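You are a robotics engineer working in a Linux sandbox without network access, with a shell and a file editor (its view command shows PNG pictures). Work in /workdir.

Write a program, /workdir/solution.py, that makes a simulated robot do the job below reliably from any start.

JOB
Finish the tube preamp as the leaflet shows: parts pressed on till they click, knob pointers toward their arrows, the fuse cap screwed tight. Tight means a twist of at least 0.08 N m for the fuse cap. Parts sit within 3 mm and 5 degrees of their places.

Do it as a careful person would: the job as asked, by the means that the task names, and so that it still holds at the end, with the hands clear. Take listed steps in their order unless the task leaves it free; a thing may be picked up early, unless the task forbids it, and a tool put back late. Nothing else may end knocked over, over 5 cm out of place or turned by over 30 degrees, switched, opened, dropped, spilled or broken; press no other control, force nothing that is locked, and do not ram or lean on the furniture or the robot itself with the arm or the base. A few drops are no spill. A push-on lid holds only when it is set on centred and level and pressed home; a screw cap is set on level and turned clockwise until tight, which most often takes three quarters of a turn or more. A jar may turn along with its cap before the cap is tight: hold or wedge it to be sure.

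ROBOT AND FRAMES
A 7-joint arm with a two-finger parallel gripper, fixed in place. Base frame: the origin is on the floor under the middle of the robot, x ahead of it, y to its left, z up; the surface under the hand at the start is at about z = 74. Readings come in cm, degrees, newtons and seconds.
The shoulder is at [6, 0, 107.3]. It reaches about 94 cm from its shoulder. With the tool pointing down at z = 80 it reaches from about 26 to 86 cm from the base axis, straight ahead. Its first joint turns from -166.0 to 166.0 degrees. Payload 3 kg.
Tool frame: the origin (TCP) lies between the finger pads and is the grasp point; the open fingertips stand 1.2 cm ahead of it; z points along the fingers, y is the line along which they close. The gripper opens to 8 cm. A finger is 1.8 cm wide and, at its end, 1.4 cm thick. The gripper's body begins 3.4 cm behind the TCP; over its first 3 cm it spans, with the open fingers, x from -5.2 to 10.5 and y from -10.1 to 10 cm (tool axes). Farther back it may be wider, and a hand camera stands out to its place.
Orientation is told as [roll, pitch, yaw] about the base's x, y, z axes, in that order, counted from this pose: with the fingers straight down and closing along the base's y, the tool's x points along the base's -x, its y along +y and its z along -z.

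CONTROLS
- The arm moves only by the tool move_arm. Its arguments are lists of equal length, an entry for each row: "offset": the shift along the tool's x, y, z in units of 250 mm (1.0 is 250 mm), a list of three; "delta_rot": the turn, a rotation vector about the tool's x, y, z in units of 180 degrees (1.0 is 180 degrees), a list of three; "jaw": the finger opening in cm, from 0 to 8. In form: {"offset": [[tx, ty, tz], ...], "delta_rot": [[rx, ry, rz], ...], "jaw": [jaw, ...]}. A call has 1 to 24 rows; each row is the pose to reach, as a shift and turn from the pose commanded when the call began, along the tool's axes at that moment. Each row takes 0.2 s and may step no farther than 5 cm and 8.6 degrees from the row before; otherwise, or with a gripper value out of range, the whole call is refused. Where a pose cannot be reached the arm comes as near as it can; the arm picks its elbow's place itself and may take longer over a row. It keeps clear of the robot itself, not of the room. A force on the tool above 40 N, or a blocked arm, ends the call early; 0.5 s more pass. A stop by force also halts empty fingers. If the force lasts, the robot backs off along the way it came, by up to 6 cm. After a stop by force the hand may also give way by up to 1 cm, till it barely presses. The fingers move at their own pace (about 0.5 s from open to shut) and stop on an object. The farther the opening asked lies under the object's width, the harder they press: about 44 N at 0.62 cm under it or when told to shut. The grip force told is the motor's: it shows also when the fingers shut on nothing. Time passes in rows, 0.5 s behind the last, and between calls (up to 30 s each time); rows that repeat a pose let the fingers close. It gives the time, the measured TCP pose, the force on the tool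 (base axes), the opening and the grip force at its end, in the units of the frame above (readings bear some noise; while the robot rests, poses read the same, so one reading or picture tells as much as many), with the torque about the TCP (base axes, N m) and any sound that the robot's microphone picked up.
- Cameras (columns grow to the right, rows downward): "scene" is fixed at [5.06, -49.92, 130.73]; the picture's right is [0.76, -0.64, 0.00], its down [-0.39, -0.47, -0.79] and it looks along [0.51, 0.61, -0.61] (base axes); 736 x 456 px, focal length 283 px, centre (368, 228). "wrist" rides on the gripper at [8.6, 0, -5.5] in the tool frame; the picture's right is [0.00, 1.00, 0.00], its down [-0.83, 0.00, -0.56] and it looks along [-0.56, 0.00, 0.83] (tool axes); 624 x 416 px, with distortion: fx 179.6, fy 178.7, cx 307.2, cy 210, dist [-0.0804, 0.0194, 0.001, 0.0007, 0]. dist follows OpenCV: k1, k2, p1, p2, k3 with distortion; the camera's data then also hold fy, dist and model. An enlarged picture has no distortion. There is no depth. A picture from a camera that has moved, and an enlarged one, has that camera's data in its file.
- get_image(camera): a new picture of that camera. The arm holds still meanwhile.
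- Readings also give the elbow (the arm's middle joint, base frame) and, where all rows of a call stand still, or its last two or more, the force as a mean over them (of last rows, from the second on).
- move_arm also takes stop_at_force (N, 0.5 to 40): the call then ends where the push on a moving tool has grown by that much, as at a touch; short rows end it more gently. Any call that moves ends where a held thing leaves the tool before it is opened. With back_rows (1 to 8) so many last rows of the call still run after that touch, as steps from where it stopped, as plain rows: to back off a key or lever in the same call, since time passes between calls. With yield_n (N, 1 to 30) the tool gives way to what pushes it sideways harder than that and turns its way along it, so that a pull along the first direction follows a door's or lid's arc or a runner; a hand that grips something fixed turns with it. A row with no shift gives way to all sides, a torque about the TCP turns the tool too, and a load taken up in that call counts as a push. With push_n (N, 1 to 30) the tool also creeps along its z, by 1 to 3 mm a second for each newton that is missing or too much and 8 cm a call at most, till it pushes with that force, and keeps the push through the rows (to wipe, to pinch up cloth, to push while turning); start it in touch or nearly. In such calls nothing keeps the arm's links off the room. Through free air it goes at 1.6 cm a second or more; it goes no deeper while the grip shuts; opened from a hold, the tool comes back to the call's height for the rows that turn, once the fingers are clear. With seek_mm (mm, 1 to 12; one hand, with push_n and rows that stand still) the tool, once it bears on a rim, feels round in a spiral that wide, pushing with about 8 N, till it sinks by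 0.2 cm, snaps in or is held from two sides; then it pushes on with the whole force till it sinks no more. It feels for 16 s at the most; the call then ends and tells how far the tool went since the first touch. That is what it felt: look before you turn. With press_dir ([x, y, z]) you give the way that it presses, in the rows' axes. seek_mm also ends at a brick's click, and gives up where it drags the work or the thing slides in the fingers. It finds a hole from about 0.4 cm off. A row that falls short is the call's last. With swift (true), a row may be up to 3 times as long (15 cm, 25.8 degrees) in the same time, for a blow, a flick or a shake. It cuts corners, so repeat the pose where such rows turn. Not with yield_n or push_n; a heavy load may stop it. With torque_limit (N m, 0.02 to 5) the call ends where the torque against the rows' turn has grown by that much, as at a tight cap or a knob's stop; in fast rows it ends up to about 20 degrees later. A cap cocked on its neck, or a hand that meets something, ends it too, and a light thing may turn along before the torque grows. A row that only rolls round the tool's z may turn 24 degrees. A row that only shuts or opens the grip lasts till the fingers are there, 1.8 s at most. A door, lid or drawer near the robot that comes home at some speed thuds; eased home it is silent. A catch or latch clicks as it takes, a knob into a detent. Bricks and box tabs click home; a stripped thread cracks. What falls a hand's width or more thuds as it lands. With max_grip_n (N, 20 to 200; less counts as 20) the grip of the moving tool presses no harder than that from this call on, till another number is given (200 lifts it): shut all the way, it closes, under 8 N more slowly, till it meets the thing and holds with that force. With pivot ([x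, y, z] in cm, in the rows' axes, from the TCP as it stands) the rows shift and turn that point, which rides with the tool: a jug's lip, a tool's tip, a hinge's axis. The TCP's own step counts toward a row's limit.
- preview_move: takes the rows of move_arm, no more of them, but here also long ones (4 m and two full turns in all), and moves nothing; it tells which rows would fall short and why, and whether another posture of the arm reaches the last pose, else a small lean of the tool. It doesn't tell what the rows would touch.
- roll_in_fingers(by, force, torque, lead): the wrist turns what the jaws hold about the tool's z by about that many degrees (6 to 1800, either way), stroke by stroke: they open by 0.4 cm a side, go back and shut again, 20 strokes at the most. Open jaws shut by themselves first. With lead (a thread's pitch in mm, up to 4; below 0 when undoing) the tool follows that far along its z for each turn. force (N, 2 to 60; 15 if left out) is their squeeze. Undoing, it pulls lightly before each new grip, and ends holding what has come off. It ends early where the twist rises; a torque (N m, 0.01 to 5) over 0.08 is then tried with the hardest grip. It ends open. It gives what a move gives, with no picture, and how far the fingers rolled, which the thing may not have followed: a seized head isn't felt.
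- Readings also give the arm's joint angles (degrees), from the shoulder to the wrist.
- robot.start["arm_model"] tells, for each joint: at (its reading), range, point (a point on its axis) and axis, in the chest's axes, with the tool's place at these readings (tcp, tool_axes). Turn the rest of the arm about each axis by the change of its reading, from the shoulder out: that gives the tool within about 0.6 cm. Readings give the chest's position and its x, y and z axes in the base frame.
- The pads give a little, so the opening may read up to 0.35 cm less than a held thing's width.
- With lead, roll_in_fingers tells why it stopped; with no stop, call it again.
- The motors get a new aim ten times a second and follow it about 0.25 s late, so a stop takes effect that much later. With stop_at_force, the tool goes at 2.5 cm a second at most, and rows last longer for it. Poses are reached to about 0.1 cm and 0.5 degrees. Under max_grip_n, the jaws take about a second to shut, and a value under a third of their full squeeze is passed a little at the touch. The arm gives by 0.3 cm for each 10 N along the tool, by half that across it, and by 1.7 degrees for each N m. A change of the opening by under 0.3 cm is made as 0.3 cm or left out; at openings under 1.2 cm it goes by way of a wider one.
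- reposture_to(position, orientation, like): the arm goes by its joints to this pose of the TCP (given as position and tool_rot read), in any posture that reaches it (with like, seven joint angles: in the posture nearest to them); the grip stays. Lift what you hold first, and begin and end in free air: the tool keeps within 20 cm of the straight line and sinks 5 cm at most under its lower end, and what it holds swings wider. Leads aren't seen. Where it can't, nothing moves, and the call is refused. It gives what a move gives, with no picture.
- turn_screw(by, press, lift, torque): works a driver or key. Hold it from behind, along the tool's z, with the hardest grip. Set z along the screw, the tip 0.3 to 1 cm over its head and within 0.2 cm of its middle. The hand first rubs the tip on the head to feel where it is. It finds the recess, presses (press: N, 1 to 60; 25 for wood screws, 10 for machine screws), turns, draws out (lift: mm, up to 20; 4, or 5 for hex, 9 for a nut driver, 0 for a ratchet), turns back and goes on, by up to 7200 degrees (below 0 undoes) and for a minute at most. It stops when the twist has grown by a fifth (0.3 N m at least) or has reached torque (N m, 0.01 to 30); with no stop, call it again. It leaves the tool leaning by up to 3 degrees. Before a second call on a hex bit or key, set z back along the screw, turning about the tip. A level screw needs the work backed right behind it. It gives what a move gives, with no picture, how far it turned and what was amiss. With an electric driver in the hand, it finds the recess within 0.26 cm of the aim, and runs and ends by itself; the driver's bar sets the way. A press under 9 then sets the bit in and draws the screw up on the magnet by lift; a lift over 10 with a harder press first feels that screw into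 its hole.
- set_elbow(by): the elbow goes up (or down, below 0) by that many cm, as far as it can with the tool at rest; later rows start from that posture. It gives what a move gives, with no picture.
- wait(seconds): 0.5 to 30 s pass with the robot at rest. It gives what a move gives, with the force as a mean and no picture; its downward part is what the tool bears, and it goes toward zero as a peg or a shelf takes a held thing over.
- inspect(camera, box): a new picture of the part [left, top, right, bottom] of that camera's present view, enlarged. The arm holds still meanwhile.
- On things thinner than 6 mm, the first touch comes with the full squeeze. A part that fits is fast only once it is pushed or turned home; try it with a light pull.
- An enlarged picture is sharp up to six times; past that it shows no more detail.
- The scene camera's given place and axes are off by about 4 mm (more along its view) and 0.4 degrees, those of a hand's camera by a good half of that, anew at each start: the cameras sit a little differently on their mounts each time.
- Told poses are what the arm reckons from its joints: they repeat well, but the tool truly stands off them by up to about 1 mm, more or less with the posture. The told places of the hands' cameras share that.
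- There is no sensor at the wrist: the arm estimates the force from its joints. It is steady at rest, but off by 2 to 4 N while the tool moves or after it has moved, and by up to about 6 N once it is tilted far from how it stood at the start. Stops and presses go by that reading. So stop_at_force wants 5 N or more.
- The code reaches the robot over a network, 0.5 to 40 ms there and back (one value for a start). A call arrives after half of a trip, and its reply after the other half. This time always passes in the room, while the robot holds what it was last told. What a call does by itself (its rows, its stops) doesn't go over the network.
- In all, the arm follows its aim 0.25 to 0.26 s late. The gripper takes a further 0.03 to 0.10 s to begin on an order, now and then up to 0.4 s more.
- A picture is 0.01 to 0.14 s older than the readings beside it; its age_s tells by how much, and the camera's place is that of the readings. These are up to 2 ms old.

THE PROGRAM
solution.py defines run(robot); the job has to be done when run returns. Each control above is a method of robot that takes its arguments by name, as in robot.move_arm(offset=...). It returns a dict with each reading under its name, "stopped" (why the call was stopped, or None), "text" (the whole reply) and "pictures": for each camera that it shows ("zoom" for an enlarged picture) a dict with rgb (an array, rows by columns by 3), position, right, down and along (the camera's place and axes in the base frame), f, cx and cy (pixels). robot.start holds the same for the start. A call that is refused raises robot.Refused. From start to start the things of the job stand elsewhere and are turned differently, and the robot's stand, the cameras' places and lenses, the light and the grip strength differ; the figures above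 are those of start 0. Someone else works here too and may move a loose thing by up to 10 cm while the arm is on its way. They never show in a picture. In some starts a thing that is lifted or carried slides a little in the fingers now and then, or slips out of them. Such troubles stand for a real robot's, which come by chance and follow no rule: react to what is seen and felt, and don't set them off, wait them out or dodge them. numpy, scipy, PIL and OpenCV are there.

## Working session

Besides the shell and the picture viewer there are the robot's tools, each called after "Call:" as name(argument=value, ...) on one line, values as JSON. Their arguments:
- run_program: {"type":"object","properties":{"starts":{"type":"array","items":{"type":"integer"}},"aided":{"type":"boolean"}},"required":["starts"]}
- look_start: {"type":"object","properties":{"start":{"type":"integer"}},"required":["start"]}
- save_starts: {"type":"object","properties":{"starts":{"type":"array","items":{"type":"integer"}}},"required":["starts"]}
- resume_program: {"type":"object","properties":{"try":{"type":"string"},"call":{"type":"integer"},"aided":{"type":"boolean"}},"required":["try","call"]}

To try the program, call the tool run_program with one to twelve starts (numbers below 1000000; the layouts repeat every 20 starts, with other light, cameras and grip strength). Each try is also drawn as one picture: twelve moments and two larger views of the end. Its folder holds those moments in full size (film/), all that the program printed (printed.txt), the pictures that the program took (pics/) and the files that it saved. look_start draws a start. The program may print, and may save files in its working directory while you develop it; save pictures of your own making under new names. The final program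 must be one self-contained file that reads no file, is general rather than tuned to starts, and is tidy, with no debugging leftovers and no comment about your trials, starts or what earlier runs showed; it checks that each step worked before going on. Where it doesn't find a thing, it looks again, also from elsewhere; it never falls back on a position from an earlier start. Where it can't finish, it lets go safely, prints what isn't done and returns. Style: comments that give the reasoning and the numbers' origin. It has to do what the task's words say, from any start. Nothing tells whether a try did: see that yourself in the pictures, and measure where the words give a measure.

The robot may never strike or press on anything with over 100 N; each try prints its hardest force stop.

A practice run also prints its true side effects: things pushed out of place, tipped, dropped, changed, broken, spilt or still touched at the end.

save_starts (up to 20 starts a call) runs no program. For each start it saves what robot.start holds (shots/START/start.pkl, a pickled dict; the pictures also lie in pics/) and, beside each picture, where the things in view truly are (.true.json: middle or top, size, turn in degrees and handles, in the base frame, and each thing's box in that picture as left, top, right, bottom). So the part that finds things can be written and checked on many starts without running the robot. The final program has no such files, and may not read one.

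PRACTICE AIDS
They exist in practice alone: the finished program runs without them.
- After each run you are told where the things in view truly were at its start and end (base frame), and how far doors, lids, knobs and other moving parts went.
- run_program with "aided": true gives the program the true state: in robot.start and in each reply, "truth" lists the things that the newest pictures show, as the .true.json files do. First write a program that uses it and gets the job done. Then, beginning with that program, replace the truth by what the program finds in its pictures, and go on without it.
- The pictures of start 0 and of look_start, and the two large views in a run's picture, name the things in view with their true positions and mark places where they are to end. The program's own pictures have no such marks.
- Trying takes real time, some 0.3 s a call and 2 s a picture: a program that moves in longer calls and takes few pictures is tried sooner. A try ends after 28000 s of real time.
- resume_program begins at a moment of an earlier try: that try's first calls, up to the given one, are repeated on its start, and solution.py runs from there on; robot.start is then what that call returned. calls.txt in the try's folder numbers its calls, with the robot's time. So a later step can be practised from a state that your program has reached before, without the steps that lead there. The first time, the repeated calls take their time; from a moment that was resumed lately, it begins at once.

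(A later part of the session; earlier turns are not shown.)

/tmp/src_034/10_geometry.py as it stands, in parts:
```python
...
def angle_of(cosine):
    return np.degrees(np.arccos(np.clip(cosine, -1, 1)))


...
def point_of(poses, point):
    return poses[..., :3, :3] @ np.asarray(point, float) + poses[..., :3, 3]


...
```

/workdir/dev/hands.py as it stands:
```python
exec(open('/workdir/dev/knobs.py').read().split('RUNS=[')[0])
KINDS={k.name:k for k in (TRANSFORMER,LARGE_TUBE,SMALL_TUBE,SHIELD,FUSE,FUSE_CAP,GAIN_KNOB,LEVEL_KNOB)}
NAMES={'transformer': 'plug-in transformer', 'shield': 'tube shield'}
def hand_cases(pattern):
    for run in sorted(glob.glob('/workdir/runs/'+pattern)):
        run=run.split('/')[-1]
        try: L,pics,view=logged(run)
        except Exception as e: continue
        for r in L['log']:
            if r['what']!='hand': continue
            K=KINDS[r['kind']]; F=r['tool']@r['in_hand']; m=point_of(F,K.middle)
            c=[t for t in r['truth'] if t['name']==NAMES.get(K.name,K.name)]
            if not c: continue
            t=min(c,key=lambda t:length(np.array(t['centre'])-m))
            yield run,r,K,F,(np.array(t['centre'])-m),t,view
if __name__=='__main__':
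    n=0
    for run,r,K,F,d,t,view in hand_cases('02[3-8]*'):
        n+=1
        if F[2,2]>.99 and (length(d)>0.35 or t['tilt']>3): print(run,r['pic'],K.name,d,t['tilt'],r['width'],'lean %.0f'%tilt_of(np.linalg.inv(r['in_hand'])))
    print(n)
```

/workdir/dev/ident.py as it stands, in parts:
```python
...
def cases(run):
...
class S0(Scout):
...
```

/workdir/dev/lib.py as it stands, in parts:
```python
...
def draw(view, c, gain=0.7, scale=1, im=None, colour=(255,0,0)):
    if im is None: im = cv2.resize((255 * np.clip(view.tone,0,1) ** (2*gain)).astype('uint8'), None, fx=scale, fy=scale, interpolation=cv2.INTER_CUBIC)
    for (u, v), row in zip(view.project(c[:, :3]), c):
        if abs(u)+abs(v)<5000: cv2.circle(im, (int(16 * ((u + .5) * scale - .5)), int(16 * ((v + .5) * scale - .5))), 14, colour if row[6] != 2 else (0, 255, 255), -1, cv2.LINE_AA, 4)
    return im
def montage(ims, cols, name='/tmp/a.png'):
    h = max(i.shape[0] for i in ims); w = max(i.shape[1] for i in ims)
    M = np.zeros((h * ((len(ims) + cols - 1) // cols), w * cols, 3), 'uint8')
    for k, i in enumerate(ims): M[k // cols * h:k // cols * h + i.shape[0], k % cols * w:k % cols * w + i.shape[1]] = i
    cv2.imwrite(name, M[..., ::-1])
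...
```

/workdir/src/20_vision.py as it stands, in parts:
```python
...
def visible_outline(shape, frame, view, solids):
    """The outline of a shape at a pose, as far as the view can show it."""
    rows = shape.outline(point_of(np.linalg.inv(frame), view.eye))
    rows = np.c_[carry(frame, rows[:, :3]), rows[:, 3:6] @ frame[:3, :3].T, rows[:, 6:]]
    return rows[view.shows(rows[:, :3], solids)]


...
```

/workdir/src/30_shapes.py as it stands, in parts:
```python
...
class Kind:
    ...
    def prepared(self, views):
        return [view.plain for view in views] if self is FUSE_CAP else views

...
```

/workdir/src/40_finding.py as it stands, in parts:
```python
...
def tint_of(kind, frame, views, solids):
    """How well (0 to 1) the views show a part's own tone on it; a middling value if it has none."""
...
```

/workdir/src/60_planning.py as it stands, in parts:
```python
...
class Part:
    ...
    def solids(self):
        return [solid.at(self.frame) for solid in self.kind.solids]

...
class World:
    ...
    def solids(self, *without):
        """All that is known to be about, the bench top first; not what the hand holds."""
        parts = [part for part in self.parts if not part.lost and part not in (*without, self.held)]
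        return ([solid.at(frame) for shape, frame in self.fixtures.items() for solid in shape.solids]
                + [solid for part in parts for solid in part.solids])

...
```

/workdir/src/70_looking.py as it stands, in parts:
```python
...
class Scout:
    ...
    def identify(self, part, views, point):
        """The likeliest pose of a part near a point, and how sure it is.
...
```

```bash
cd /workdir; cat > /tmp/c7.py <<'E'
exec(open('/workdir/dev/ident.py').read())
ims=[]
for run,ns in (('029_start27',[34,35]),('029_start27',[43,44]),('036_start21',[40,41]),('029_start24',[53,54])):
    c=[c for c in cases(run) if c['ns']==ns][0]; K=c['K']; V=[c['view'](n) for n in ns]; solids=c['w'].solids(c['part']); t=c['t']
    print(run,ns,'point',c['point'],'true',t['centre'],t['tilt'])
    for fl in (1,.5,.35):
        K.flanks=fl; F,s=S0(c['w']).identify(c['part'],V,c['point']); print('  ',fl,'%.2f'%s,point_of(F,K.middle),'%.0f'%angle_of(F[2,2]),'tint %.2f'%tint_of(K,F,K.prepared(V),solids))
    for v in V: ims.append(cv2.resize(draw(v,visible_outline(K,F,v,solids)),(414,276)))
montage(ims,4)
E
OMP_NUM_THREADS=1 python3 /tmp/c7.py
```

```text
029_start27 [34, 35] point [54.4  11.5  80.38] true [54.4, 11.5, 80.4] 180
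   1 0.41 [54.57 11.52 80.2 ] 5 tint 0.23
   0.5 0.41 [54.66 11.54 80.14] 3 tint 0.29
   0.35 0.36 [54.6  11.53 80.17] 5 tint 0.24
029_start27 [43, 44] point [54.47 11.51 80.47] true [54.5, 11.5, 80.4] 180
   1 0.46 [54.83 11.39 80.11] 1 tint 0.31
   0.5 0.40 [54.79 11.4  80.14] 1 tint 0.29
   0.35 0.37 [54.77 11.41 80.15] 2 tint 0.28
036_start21 [40, 41] point [50.74 14.49 76.38] true [51.2, 17.9, 75.2] 90
   1 0.50 [51.12 17.38 75.23] 91 tint 0.73
   0.5 0.39 [51.12 17.37 75.23] 90 tint 0.73
   0.35 0.33 [51.12 17.39 75.22] 90 tint 0.74
029_start24 [53, 54] point [56.74 29.59 75.46] true [54.2, 29.7, 80.4] 0
   1 0.38 [54.68 30.11 80.85] 61 tint 0.54
   0.5 0.43 [54.58 30.04 80.7 ] 127 tint 0.57
   0.35 0.45 [54.57 30.05 80.61] 125 tint 0.56
```

View /tmp/a.png

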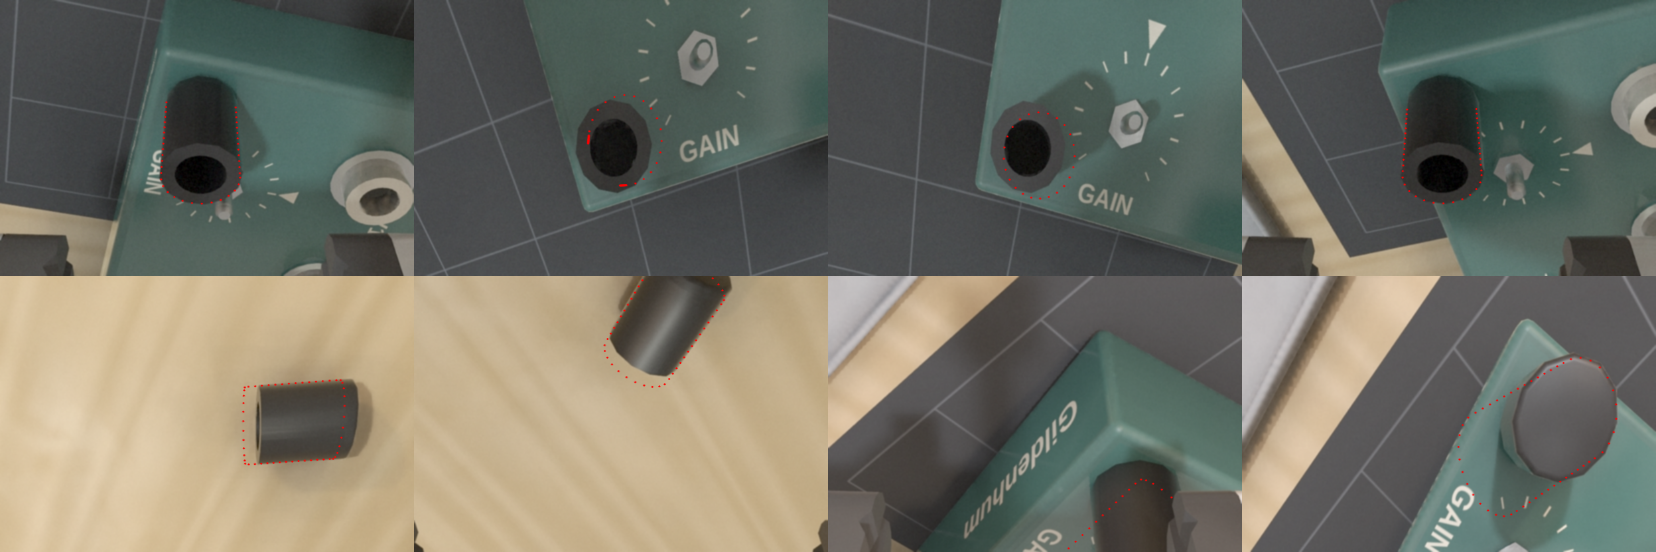

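```bash
cd /workdir && ls && wc -l src/*.py
```

```text
dev
pics
runs
shots
solution.py
src
start0
   174 src/10_geometry.py
   207 src/20_vision.py
   233 src/30_shapes.py
   292 src/40_finding.py
   217 src/50_arm.py
   406 src/60_planning.py
   264 src/70_looking.py
   345 src/80_job.py
  2138 total
```

```bash
cd /workdir && cat src/10_geometry.py src/20_vision.py src/30_shapes.py
```

```text
"""Finishes the tube preamp in the leaflet's order.

The wrist camera finds the chassis, the trays and the parts by fitting their outlines to its
pictures. A planner picks grips that clear everything found. Parts that lie on their side are
first stood up on the mat; each is then taken from above, measured in the fingers, set into
its socket and pressed till it clicks.

Lengths are in cm, angles in degrees, forces in N. A pose is a 4 x 4 matrix.
"""
from collections import Counter
from copy import copy
from dataclasses import dataclass, replace
from functools import cached_property

import cv2
import numpy as np
from scipy.spatial.transform import Rotation

# ---------------------------------------------------------------------------------------------
# Geometry
# ---------------------------------------------------------------------------------------------

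X, Y, Z = np.eye(3)
DOWN = np.diag([-1.0, 1.0, -1.0])  # the tool's axes at roll = pitch = yaw = 0


def length(v):
    return np.linalg.norm(v, axis=-1)


def unit(v):
    return v / np.maximum(length(v), 1e-9)[..., None]


def wrap(angle):
    return (angle + 180) % 360 - 180


def angle_of(cosine):
    return np.degrees(np.arccos(np.clip(cosine, -1, 1)))


def bearing_of(v):
    """The direction of vectors as seen from above, counted from x toward y."""
    return np.degrees(np.arctan2(v[..., 1], v[..., 0]))


def spin(axis, angle):
    """Rotation matrices about an axis, for one angle or an array of them."""
    vectors = np.asarray(angle, float)[..., None] * axis
    matrices = Rotation.from_rotvec(vectors.reshape(-1, 3), degrees=True).as_matrix()
    return matrices.reshape(vectors.shape + (3,))


def pose(rotation=np.eye(3), place=(0, 0, 0)):
    """Poses from rotations and places, which are broadcast against each other."""
    shape = np.broadcast_shapes(np.shape(rotation)[:-2], np.shape(place)[:-1])
    out = np.tile(np.eye(4), shape + (1, 1))
    out[..., :3, :3], out[..., :3, 3] = rotation, place
    return out


def shifted(poses, by):
    return pose(poses[..., :3, :3], poses[..., :3, 3] + by)


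def at_least(frame, height):
    return shifted(frame, Z * max(height - frame[2, 3], 0))


def carry(poses, points):
    """Points (n x 3) given in the poses' frames, in the frame that the poses are given in."""
    return points @ np.swapaxes(poses[..., :3, :3], -1, -2) + poses[..., None, :3, 3]


def point_of(poses, point):
    return poses[..., :3, :3] @ np.asarray(point, float) + poses[..., :3, 3]


def turn_between(start, end):
    """The rotation vectors, in the start's axes, that lead from one pose to others."""
    change = np.swapaxes(start[..., :3, :3], -1, -2) @ end[..., :3, :3]
    return Rotation.from_matrix(change).as_rotvec(degrees=True)


def swing(start, end):
    """The shortest rotation that takes one unit vector to another."""
    axis = np.cross(start, end)
    if length(axis) < 1e-6:
        axis = np.cross(start, X if abs(start[0]) < 0.9 else Y)
    return spin(unit(axis), angle_of(start @ end))


def grid(*axes):
    """Every combination of the given values, one to a row."""
    return np.stack(np.meshgrid(*axes, indexing="ij"), -1).reshape(-1, len(axes)).astype(float)


@dataclass
class Solid:
    """A box, or the cylinder along z that fits into it, about the origin of its frame."""
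    frame: np.ndarray
    half: np.ndarray
    is_round: bool = False

    def at(self, frame):
        return Solid(frame @ self.frame, self.half, self.is_round)

    def distance(self, points):
        """The signed distance of points from the surface."""
        local = np.abs((points - self.frame[:3, 3]) @ self.frame[:3, :3])
        x, y, z = np.moveaxis(local, -1, 0)
        if self.is_round:
            over = [np.hypot(x, y) - self.half[0], z - self.half[2]]
        else:
            over = [x - self.half[0], y - self.half[1], z - self.half[2]]
        outside = np.sqrt(sum(np.maximum(d, 0) ** 2 for d in over))
        return outside + np.minimum(np.maximum.reduce(over), 0)

    def skin(self, spacing):
        """Points on the surface, about `spacing` apart."""
        counts = 2 * np.ceil(self.half / spacing).astype(int) + 1
        cube = grid(*[np.linspace(-1, 1, n) for n in counts])
        cube = cube[np.abs(cube).max(1) == 1]
        if self.is_round:
            cube[:, :2] = unit(cube[:, :2]) * np.abs(cube[:, :2]).max(1, keepdims=True)
        return carry(self.frame, cube * self.half)

    def hides(self, points, eye):
        """Whether the lines of sight from the points to the eye pass through this solid.

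        The first 0.1 of each line is left out, so that an edge is not hidden by its own body.
        """
        start = (points - self.frame[:3, 3]) @ self.frame[:3, :3]
        way = (eye - points) @ self.frame[:3, :3] + 1e-9
        cuts = np.array([-self.half - start, self.half - start]) / way
        enter = np.maximum(cuts.min(0).max(1), 0.1 / length(way))
        leave = np.minimum(cuts.max(0).min(1), 1)
        if not self.is_round:
            return enter < leave
        nearest = -(start[:, :2] * way[:, :2]).sum(1) / (way[:, :2] ** 2).sum(1)
        nearest = start + np.clip(nearest, enter, leave)[:, None] * way
        return (enter < leave) & (length(nearest[:, :2]) < self.half[0])


def box(x, y, z):
    """The box between the given bounds."""
    low, high = np.array([x, y, z], float).T
    return Solid(pose(place=(low + high) / 2), (high - low) / 2)


def post(x, y, radius, z):
    """An upright cylinder between the bounds z."""
    half = np.array([radius, radius, (z[1] - z[0]) / 2])
    return Solid(pose(place=(x, y, (z[0] + z[1]) / 2)), half, True)


def clearance(solids, points, enough):
    """The least distance from the solids of each group of points (the last axis but one).

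    Distances are followed only up to `enough`, so that groups can be skipped by their bounds.
    """
    groups = points.reshape((-1,) + points.shape[-2:])
    columns = np.ascontiguousarray(groups.transpose(2, 0, 1))
    low, high = columns.min(2).T, columns.max(2).T
    middles = np.reshape([solid.frame[:3, 3] for solid in solids], (-1, 1, 3))
    extents = np.reshape([np.abs(solid.frame[:3, :3]) @ solid.half for solid in solids], (-1, 1, 3))
    gaps = (np.maximum(low - middles, middles - high) - extents).max(2)
    least = np.full(len(groups), float(enough))
    for index in np.flatnonzero((gaps < enough).any(1)):
        near = gaps[index] < np.maximum(least, 0)
        if near.any():
            least[near] = np.minimum(least[near], solids[index].distance(groups[near]).min(1))
    return least.reshape(points.shape[:-2])
# ---------------------------------------------------------------------------------------------
# Fitting outlines to pictures
# ---------------------------------------------------------------------------------------------

# An outline is an array with a row for each point: place (3), tangent (3), style, weight.
# The style says what a picture shows there: any step in colour, a step that is lighter on the
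# left or on the right of the tangent, or a thin light line.
STEP, LIGHT_LEFT, LIGHT_RIGHT, STROKE = 0, 1, -1, 2

# How far the wrist camera may sit off its told place (cm) and axes (degrees), by the manual.
MOUNT_SPREAD = np.array([0.12, 0.12, 0.3, 0.15, 0.15, 0.15])


def ring(x, y, z, radius, style=STEP, count=24):
    out = spin(Z, np.arange(count) * 360 / count)[:, :, 0]
    return np.c_[[x, y, z] + radius * out, np.cross(Z, out), np.full(count, style), np.ones(count)]


def line(start, end, style=STEP, count=12):
    way = np.subtract(end, start, dtype=float)
    points = start + (np.arange(count)[:, None] + 0.5) / count * way
    return np.c_[points, np.tile(unit(way), (count, 1)), np.full(count, style), np.ones(count)]


def rectangle(x, y, z, style=STEP, inset=0.0):
    """A level rectangle, run anticlockwise, without the `inset` next to each corner."""
    corners = np.array([[x[0], y[0], z], [x[1], y[0], z], [x[1], y[1], z], [x[0], y[1], z]])
    return np.vstack([line(a + inset * unit(b - a), b - inset * unit(b - a), style, 16)
                      for a, b in zip(corners, np.roll(corners, -1, 0))])


def shade_and_hues(tone):
    red, green, blue = np.moveaxis(np.asarray(tone, np.float32), -1, 0)
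    lightness = (red + green + blue) / 3 + 1e-3
    return np.stack([np.log(lightness + 0.05), (red - blue) / lightness,
                     (green - (red + blue) / 2) / lightness], -1)


class View:
    """A picture without distortion, and where it was taken from.

    `mount` corrects the camera's told place and axes; all wrist views share one such array.
    `hand` holds the solids of the robot's own hand, which hide what lies behind them.
    `light` is the factor by which the light and the camera tint each channel's tone.
    """

    def __init__(self, picture, mount, hand=(), light=1.0):
        # The square root evens out the grain between dark and light places.
        tone = np.sqrt(picture["rgb"].astype(np.float32) / 255)
        self.tone = cv2.GaussianBlur(tone, (0, 0), 0.9)
        self.told_eye = np.array(picture["position"], float)
        self.told_axes = Rotation.from_matrix(
            [picture["right"], picture["down"], picture["along"]]).as_matrix()
        self.focal = picture["f"]
        self.centre = np.array([picture["cx"], picture["cy"]]) - 0.5  # told from pixel corners
        self.mount, self.hand, self.light = mount, list(hand), light
        self.tints = {}
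        self.faint = 0.025  # a step in tone that counts half: about three times the grain

    @property
    def eye(self):
        return self.told_eye + self.mount[:3] @ self.told_axes

    @property
    def axes(self):
        return Rotation.from_rotvec(self.mount[3:], degrees=True).as_matrix() @ self.told_axes

    @property
    def scale(self):
        """Pixels to the cm, on the bench in the middle of the picture."""
        return self.focal * abs(self.axes[2, 2] / (self.eye[2] - TABLE))

    @cached_property
    def plain(self):
        """This view as it suits a dark part: without thin light lines, since the mat's grid
        mimics that part's edges. The grain goes with them, so fainter steps count."""
        size = 2 * int(0.14 * self.scale) + 3
        plain = copy(self)
        plain.tints, plain.faint = {}, self.faint / 2
        plain.tone = cv2.morphologyEx(self.tone, cv2.MORPH_OPEN,
                                      cv2.getStructuringElement(cv2.MORPH_ELLIPSE, (size, size)))
        return plain

    def project(self, points):
        seen = (points - self.eye) @ self.axes.T
        return self.centre + self.focal * seen[..., :2] / np.maximum(seen[..., 2:], 0.1)

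    def contains(self, pixels):
        height, width = self.tone.shape[:2]
        return ((pixels > 2) & (pixels < (width - 3, height - 3))).all(-1)

    def shows(self, points, solids=()):
        """Whether the points are in the picture, and hidden neither by solids nor the hand."""
        shown, eye = self.contains(self.project(points)), self.eye
        for solid in [*solids, *self.hand]:
            shown &= ~solid.hides(points, eye)
        return shown

    def sample(self, pixels, image=None):
        """The tone, or another image of the same size, at any array of pixel places."""
        image = self.tone if image is None else image
        count = pixels.size // 2
        rows = np.zeros((count // 1024 + 1, 1024, 2), np.float32)  # remap wants a modest 2-D map
        rows.reshape(-1, 2)[:count] = pixels.reshape(-1, 2)
        values = cv2.remap(image, rows, None, cv2.INTER_LINEAR, borderMode=cv2.BORDER_REPLICATE)
        return values.reshape(-1, image.shape[2])[:count].reshape(*pixels.shape[:-1], image.shape[2])

    def tint(self, tone, gloss):
        """An image of how nearly (0 to 1) each pixel has a tone.

        Shade changes the lightness by a fifth or so, and the hues for each unit of it hardly at
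        all: by what the grain leaves, and by a part of their own strength. Reflections change
        all three by the factor `gloss` more.
        """
        if tone not in self.tints:
            known = shade_and_hues(tone)
            strength = max(length(known[1:]) - 0.1, 0)
            leeway = np.array([0.2, 0.05, 0.014]) + strength * np.array([0.25, 0.35, 0.15])
            seen = shade_and_hues(cv2.GaussianBlur(self.tone, (0, 0), 1.3) / self.light)
            miss = (((seen - known) / leeway / gloss) ** 2).sum(-1, keepdims=True)
            self.tints[tone] = np.float32(np.exp(-miss))
        return self.tints[tone]

    def edges_near(self, outline, reach):
        """Looks across the outline for the nearest clear edge, within about `reach` cm.

        Returns the normals in the picture, how far along them the edges lie, how well each
        counts (0 to 1), and the reach in pixels.
        """
        points, style = outline[:, :3], outline[:, 6:7]
        pixels = self.project(points)
        tangent = unit(self.project(points + 0.01 * outline[:, 3:6]) - pixels)
        normal = tangent[:, ::-1] * (1, -1)
        width = max(reach * self.focal / np.median(length(points - self.eye)), 0.9)
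        steps = np.arange(-int(2.5 * width) - 3, int(2.5 * width) + 4.0)
        across = pixels[:, None] + steps[:, None] * normal[:, None]
        strip = sum(self.sample(across + k * tangent[:, None]) for k in (-1.5, 0, 1.5)) / 3
        rise = strip[:, 3:-1] - strip[:, 1:-3]
        ridge = (2 * strip[:, 2:-2] - strip[:, 4:] - strip[:, :-4]).mean(2)
        signed = np.maximum(np.where(style == STROKE, ridge, style * rise.mean(2)), 0)
        strength = np.where(style == STEP, np.sqrt((rise ** 2).mean(2)), signed)
        before, here, after = strength[:, :-2], strength[:, 1:-1], strength[:, 2:]
        bend = np.minimum(before - 2 * here + after, -1e-9)
        offset = steps[3:-3] + np.clip((before - after) / (2 * bend), -0.5, 0.5)
        worth = ((here >= before) & (here > after)) * here ** 2 / (here ** 2 + self.faint ** 2)
        worth = worth * np.exp(-(offset / width) ** 2 / 2)
        best = np.arange(len(worth)), worth.argmax(1)
        return normal, offset[best], worth[best], width


def visible_outline(shape, frame, view, solids):
    """The outline of a shape at a pose, as far as the view can show it."""
    rows = shape.outline(point_of(np.linalg.inv(frame), view.eye))
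    rows = np.c_[carry(frame, rows[:, :3]), rows[:, 3:6] @ frame[:3, :3].T, rows[:, 6:]]
    return rows[view.shows(rows[:, :3], solids)]


def fit(shape, frame, views, spread, reaches, solids=(), about=None, calibrate=False):
    """Moves a shape till its outline lies on the views' edges (Gauss-Newton with a prior).

    `spread` is how far it may be off in shift and turn, along and about the axes of the pose
    `about` (the base's axes at the shape's middle, if left out). There is a round for each of
    the shrinking `reaches`. With `calibrate`, the camera's mount is corrected as well.
    Returns the pose, and the share of the outline that met an edge in the last round.
    """
    about = pose(place=point_of(frame, shape.middle)) if about is None else about
    pivot, axes = about[:3, 3], about[:3, :3]
    stiffness = np.r_[spread, MOUNT_SPREAD * calibrate + 1e-6] ** -2.0
    moved, first_mount = np.zeros(6), views[0].mount.copy()
    for reach in reaches:
        matrix = np.diag(stiffness)
        pull = -stiffness * np.r_[moved, views[0].mount - first_mount]
        met = total = 0.0
        for view in views:
            rows = visible_outline(shape, frame, view, solids)
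            if len(rows) == 0:
                continue
            normal, offset, worth, width = view.edges_near(rows, reach)
            seen = (rows[:, :3] - view.eye) @ view.axes.T
            # The pixels that each point moves along its normal for a cm, in the camera's axes.
            slope = np.c_[normal, -(normal * seen[:, :2]).sum(1) / seen[:, 2]]
            slope *= view.focal / seen[:, 2:]
            shift = slope @ view.axes
            turn = np.radians(np.cross(rows[:, :3] - pivot, shift))
            jacobian = np.c_[shift @ axes, turn @ axes, -slope, np.radians(np.cross(seen, slope))]
            weighted = jacobian.T * worth * rows[:, 7] / width ** 2
            matrix += weighted @ jacobian
            pull += weighted @ offset
            met, total = met + worth @ rows[:, 7], total + rows[:, 7].sum()
        step = np.linalg.solve(matrix, pull)
        moved += step[:6]
        rotation = Rotation.from_rotvec(axes @ step[3:6], degrees=True).as_matrix()
        frame = pose(rotation, pivot + axes @ step[:3] - rotation @ pivot) @ frame
        pivot = pivot + axes @ step[:3]
        if calibrate:
            views[0].mount += step[6:]
    # A shape of which next to nothing shows has not been found.
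    return frame, met / max(total, 25)


def plan_view(views, points):
    """The mean tone that the views show at points, and whether any of them shows each."""
    total, count = 0.0, 0.0
    for view in views:
        shown = view.shows(points)[:, None]
        total, count = total + shown * view.sample(view.project(points)), count + shown
    return total / np.maximum(count, 1), count[:, 0] > 0
# ---------------------------------------------------------------------------------------------
# What the things look like. Sizes and tones were measured in the cameras' pictures, and the
# heights of the flat tops by touch.
# ---------------------------------------------------------------------------------------------

TABLE = 74.0  # the height of the bench top; the fixtures' frames lie in it
DECK = 4.8  # the top of the chassis
TRAY_FLOOR, TRAY_RIM, RACK = 0.5, 1.1, 1.9

WOOD, BEECH, TEAL = (0.72, 0.65, 0.54), (0.69, 0.58, 0.47), (0.43, 0.53, 0.51)
BLACK, DARK, GREY = (0.27, 0.27, 0.27), (0.36, 0.36, 0.36), (0.55, 0.55, 0.55)
PALE, WHITE = (0.67, 0.67, 0.68), (0.79, 0.76, 0.72)
ORANGE, RED, BLUE = (0.74, 0.51, 0.32), (0.74, 0.42, 0.38), (0.45, 0.54, 0.68)
GLASS, BROWN, CHARCOAL = (0.546, 0.528, 0.488), (0.35, 0.31, 0.29), (0.42, 0.41, 0.39)


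@dataclass(eq=False)
class Fixture:
    """A thing that stands flat on the bench, or the bench itself.

    `patches` (x bounds, y bounds, tone) paint it as seen from above, at the height `level`.
    """
    name: str
    level: float
    patches: list
    edges: list
    solids: list
    middle = np.zeros(3)

    def outline(self, eye):
        return np.vstack(self.edges)


def square(x, y, half, tone):
    return (x - half, x + half), (y - half, y + half), tone


def tray(name, tone, racks, stains=()):
    """A tray of 25 x 15 with a rim 0.6 thick, and wooden racks in it."""
    rims = [box((-12.5, 12.5), y, (0, TRAY_RIM)) for y in ((-7.5, -6.9), (6.9, 7.5))]
    rims += [box(x, (-7.5, 7.5), (0, TRAY_RIM)) for x in ((-12.5, -11.9), (11.9, 12.5))]
    return Fixture(
        name, RACK - 0.4,
        [((-12.5, 12.5), (-7.5, 7.5), tone), *[(x, y, BEECH) for x, y in racks], *stains],
        [rectangle((-12.5, 12.5), (-7.5, 7.5), TRAY_RIM - 0.2, inset=1),
         *[rectangle(x, y, RACK, inset=0.2) for x, y in racks]],
        [box((-12.5, 12.5), (-7.5, 7.5), (0, TRAY_FLOOR)), *rims,
         *[box(x, y, (0, RACK)) for x, y in racks]])


TUBE_TRAY = tray("tube tray", DARK, [((-10.2, 9.2), (1.3, 5.7))])
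FITTINGS_TRAY = tray("fittings tray", PALE, [((5.1, 9.9), (-6, 5.9)), ((-10, -7), (-4.9, -1.9))],
                     [square(-7, 3.2, 1.2, BLUE), square(0, 3.2, 1.2, RED),
                      square(7.5, 3.2, 1.5, ORANGE), square(-1, -3.4, 1.1, DARK),
                      square(7.5, -3.4, 1.4, DARK)])

# The bench's x runs toward the wall. The mat is a mere print; the bin, the two trays of patch
# leads and the cloth belong to the bench's furniture and are only kept clear of.
MAT = (-36, 2), (-15, 31)
WORK_AREA = (-29, -1), (-42, 36)  # clear of that furniture, and of the front edge at -40.5
BIN = (-9.7, 20.7), (44.3, 67.7)
LEAD_TRAYS = [((15.5, 38.5), (24.5, 41.5)), ((15.5, 38.5), (-48.5, -23.5))]
BENCH = Fixture(
    "bench", 0.0,
    [((-40, 40), (-68, 68), WOOD), (*MAT, DARK), (*BIN, TEAL), ((19, 40), (-21, 21), WHITE),
     *[(x, y, GREY) for x, y in LEAD_TRAYS], ((-12, 12), (18, 32), DARK),
     ((-12, 12), (-32, -18), PALE), ((-13, 7), (-10, 10), TEAL), ((-5, 12), (-65, -50), ORANGE)],
    [rectangle(*MAT, 0, LIGHT_RIGHT), line((-40.5, -68, 0), (-40.5, 68, 0), count=24),
     *[rectangle(x, y, 0.5, inset=1) for x, y in LEAD_TRAYS]],
    [box((-40.5, 40.5), (-68, 68), (-4, 0)), box((40.5, 50), (-150, 150), (-4, 150)),
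     box(*BIN, (0, 9.5)), box((-8, 15), (-68, -47), (0, 7)),
     *[box(x, y, (0, 0.9)) for x, y in LEAD_TRAYS],
     *[box((17, 38), (y[0] + 1.8, y[1] - 1.8), (0, 1.6)) for _, y in LEAD_TRAYS]])

# The leaflet is 42 wide and leans back by 27 degrees from its foot, which is its frame's y axis.
LEAFLET = Fixture(
    "leaflet", 0.2,
    [((-2.5, 1.5), (-23, 23), WOOD), ((0, 1.5), (-21, 21), WHITE)],
    [line((0, -21, 0.2), (0, 21, 0.2), count=30)],
    [box((-0.1, 12), (-21.2, 21.2), (-6, 30)).at(pose(spin(Y, 27)))])

# Sockets in the chassis frame, whose y runs toward the back, where the dials' arrows are.
V1, V2, V3, V4, INPUT = (-10, 0), (-4, 0), (2, 0), (0, 5.3), (-7, 5.3)
HOLDER, GAIN, LEVEL = (9.5, -4), (-8.5, -5), (-0.5, -5)

# Bare, level spots: three on the deck, and one on the power transformer.
PERCHES = [(-11.8, -6.5, DECK), (-11.8, 6.5, DECK), (4.5, -6.5, DECK), (10.5, 4.3, DECK + 5)]


def dial(x, y):
    """The 13 ticks that are printed round a knob's shaft."""
    middle = np.array([x, y, DECK])
    return [line(middle + 1.68 * out, middle + 1.88 * out, STROKE, 2)
            for out in spin(Z, np.linspace(-135, 135, 13)) @ Y]


POWER_TRANSFORMER = box((6.2, 13), (1, 7.6), (0, DECK + 5))
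CHASSIS = Fixture(
    "chassis", DECK,
    [((-15.5, 15.5), (-10.3, 10.3), GREY), ((-13.4, 13.4), (-8.2, 8.2), TEAL),
     square(9.5, 4.3, 2.9, BLACK), square(*HOLDER, 0.9, BLACK),
     *[square(*at, 1.5, BROWN) for at in (INPUT, V4)],
     *[square(*at, 1.3, WHITE) for at in (V1, V2, V3)]],
    [rectangle((-13.36, 13.36), (-8.17, 8.17), DECK, inset=0.5) * ([1] * 7 + [0.3]),
     *[ring(*at, DECK + 1.06, radius, style) for at in (V1, V2, V3)
       for radius, style in ((1.14, LIGHT_LEFT), (0.64, LIGHT_RIGHT))],
     *[ring(*at, DECK + 1.35, radius, style) for at in (INPUT, V4)
       for radius, style in ((1.565, STEP), (0.99, LIGHT_RIGHT))],
     ring(*HOLDER, DECK + 1.8, 0.67, LIGHT_LEFT), ring(*HOLDER, DECK + 1.8, 0.32, LIGHT_RIGHT, 16),
     *dial(*GAIN), *dial(*LEVEL)],
    [box((-13.5, 13.5), (-8.25, 8.25), (0, DECK)), POWER_TRANSFORMER,
     *[post(*at, 1.2, (0, DECK + 1.06)) for at in (V1, V2, V3)],
     *[post(*at, 1.6, (0, DECK + 1.35)) for at in (INPUT, V4)],
     post(*HOLDER, 0.7, (0, DECK + 1.8)), *[post(*at, 0.5, (0, DECK + 1.4)) for at in (GAIN, LEVEL)]])


@dataclass(eq=False)
class Kind:
    """A kind of part: a body of revolution about its z axis, with its foot at the origin."""
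    name: str
    profile: list  # (height, radius) from the foot to the top, without the pins
    rings: list  # (height, radius, style) of the circles that show on its surface
    paint: tuple  # its own tone and the heights between which it has it; None for a shiny part
    holds: tuple  # the heights at which the fingers may take it, the best first
    rim: float  # the height of its foot over the deck where it meets its socket
    home: float  # the same, once it is home
    pins: tuple = (0, 0)  # their length and the radius of their circle
    taper: float = 0.0  # the angle by which its top dips when it lies on its side
    gloss: float = 1.0  # by how much reflections widen the range of its tone
    flanks: float = 1.0  # how much its sides count in its outline; dark ones fade into the ground
    pointer: bool = False  # whether a white stripe runs along +y on its top

    def __post_init__(self):
        self.heights, self.radii = np.array(self.profile, float).T
        self.height, self.radius = self.heights[-1], self.radii.max()
        self.middle, self.squat = Z * self.height / 2, self.height < 4
        self.solids = [post(0, 0, max(r0, r1), (h0, h1))
                       for (h0, r0), (h1, r1) in zip(self.profile, self.profile[1:]) if h1 > h0]
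        if self.pins[0]:
            self.solids.append(post(0, 0, self.pins[1], (0, self.pins[0])))
        self.skin = np.vstack([solid.skin(1.2) for solid in self.solids])
        self.width = 2 * float(self.radius_at(min(self.holds) - 0.2))
        # The fingertips stand 1.2 ahead of the grasp point, and have to pass a lying part's axis
        # by a little: this is how far the grasp point may stay short of it.
        self.short = max(0.9, 1.3 - self.radius)

    def prepared(self, views):
        return [view.plain for view in views] if self is FUSE_CAP else views

    def radius_at(self, height):
        rising = self.heights + 1e-4 * np.arange(len(self.heights))
        return np.interp(height, rising, self.radii, 0, 0)

    def outline(self, eye):
        """The silhouette and the rings that an eye sees; both are in the part's frame."""
        corners = np.c_[self.heights, self.radii]
        runs = np.diff(corners, axis=0)
        normals = unit(np.c_[-runs[:, 1], runs[:, 0]])  # along the axis, and outward
        bearing, away = bearing_of(eye), max(length(eye[:2]), 1e-6)
        rows = [ring(0, 0, *mark) for mark in self.rings]
        # A corner of the profile is on the silhouette where just one of its faces shows.
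        for (height, radius), faces in zip(corners[1:-1], zip(normals, normals[1:])):
            circle = ring(0, 0, height, radius)
            sight = eye - circle[:, :3]
            outward = (sight[:, :2] * circle[:, :2]).sum(1) / radius
            below, above = (n[0] * sight[:, 2] + n[1] * outward > 0 for n in faces)
            rows.append(circle[below != above] * ([1] * 7 + [min(radius, 1)]))
        # A face is on it along the two lines where the sight grazes it.
        for corner, run, normal in zip(corners, runs, normals):
            count = int(run[0] / 0.22)
            if count == 0:
                continue
            height, radius = (corner + run * (np.arange(count)[:, None] + 0.5) / count).T
            cosine = (radius + normal[0] * (height - eye[2]) / normal[1]) / away
            for side in (1, -1):
                out = spin(Z, bearing + side * angle_of(cosine)) @ X
                rows.append(np.c_[radius[:, None] * out + height[:, None] * Z,
                                  unit(run[1] * out + run[0] * Z), np.full(count, STEP),
                                  np.full(count, self.flanks)][np.abs(cosine) < 0.95])
        rows = np.vstack(rows)
        # Points are dropped where their line of sight runs through the body.
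        steps = np.array([0.15, 0.3, 0.6, 1, 1.5, 2.2, 3, 4, 5.5])[:, None]
        sight = rows[:, None, :3] + steps * unit(eye - rows[:, :3])[:, None]
        return rows[(length(sight[..., :2]) > self.radius_at(sight[..., 2]) - 0.04).all(1)]


def dome(height, radius, top):
    angles = np.radians([0, 25, 50, 75, 90])
    return list(zip(height + (top - height) * np.sin(angles), radius * np.cos(angles)))


def knob(name, tone):
    return Kind(name, [(0, 0), (0, 1.45), (0.3, 1.45), (0.3, 1.1), (2, 1.03), (2, 0)],
                [(0.3, 1.45, STEP), (2, 1.03, STEP)], (tone, 0.6, 1.8),
                holds=(1.9, 2.4, 1.55), rim=1.4, home=0.2, taper=12, pointer=True)


TRANSFORMER = Kind(
    "transformer",
    [(1.1, 0), (1.1, 1.6), (1.9, 1.6), (1.9, 1.71), (6, 1.71), (6.25, 1.58), (6.4, 1.25), (6.4, 0)],
    [(1.9, 1.71, STEP)], (ORANGE, 2.6, 5.8),
    holds=(5.3, 4.2), rim=1.35, home=0.26, pins=(1.1, 0.9))
LARGE_TUBE = Kind(
    "large tube", [(1.1, 0), (1.1, 1.59), (3.05, 1.59), (3.05, 1.49), *dome(7.05, 1.49, 8.45)],
    [(3.05, 1.5, STEP), (7.05, 1.49, STEP)], (GLASS, 3.8, 6.4),
    holds=(6.3, 5), rim=1.35, home=0.26, pins=(1.1, 0.9))
SMALL_TUBE = Kind(
    "small tube", [(0.7, 0), (0.7, 1.05), *dome(4.35, 1.05, 5.3)],
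    [(4.35, 1.05, STEP), (1.52, 1.02, STROKE), (4, 1.02, STROKE)], (GLASS, 1.2, 4),
    holds=(3.7, 4.1, 3.1, 2.4), rim=1.06, home=0.36, pins=(0.7, 0.57))
SHIELD = Kind(
    "shield", [(0, 0), (0, 1.32), (5.55, 1.32), (5.55, 0)],
    [(5.55, 1.32, LIGHT_LEFT), (5.8, 0.915, LIGHT_RIGHT), (1.4, 1.34, STROKE), (4.7, 1.34, STROKE)],
    None, holds=(4.7, 3.8, 2.8), rim=1.06, home=0.13)
FUSE = Kind(
    "fuse", [(0, 0), (0, 0.3), (3.2, 0.3), (3.2, 0)],
    [(3.2, 0.3, STEP), (2.58, 0.3, STEP), (0.62, 0.3, STEP)], None,
    holds=(3.3, 2.6), rim=1.8, home=0.0)
FUSE_CAP = Kind(
    "fuse cap", [(0, 0), (0, 1.11), (3.15, 1.11), (3.15, 0)], [], (CHARCOAL, 0.5, 2.8),
    holds=(2.6, 1.9), rim=1.8, home=0.55, gloss=2.5, flanks=0.35)
GAIN_KNOB, LEVEL_KNOB = knob("gain knob", RED), knob("level knob", BLUE)
POINTER = Fixture("pointer", 2, [],
                  [line((x, 0.12, 2), (x, 0.92, 2), count=30) for x in (-0.12, 0.12)], [])

# What shows of a small socket's flange, and of a shield's foot on its rim, to an eye toward +x.
FLANGE, SHIELD_FOOT = (Fixture(name, 0, [], [circle[circle[:, 0] > 0.2]], []) for name, circle in (
    ("flange", ring(0, 0, 0.2, 1.5, LIGHT_LEFT, 72)), ("foot", ring(0, 0, 1.06, 1.32, STEP, 72))))

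# The leaflet's steps.
STEPS = [(TRANSFORMER, INPUT), (LARGE_TUBE, V4),
         *[(kind, socket) for kind in (SMALL_TUBE, SHIELD) for socket in (V1, V2, V3)],
         (FUSE, HOLDER), (FUSE_CAP, HOLDER), (GAIN_KNOB, GAIN), (LEVEL_KNOB, LEVEL)]
```

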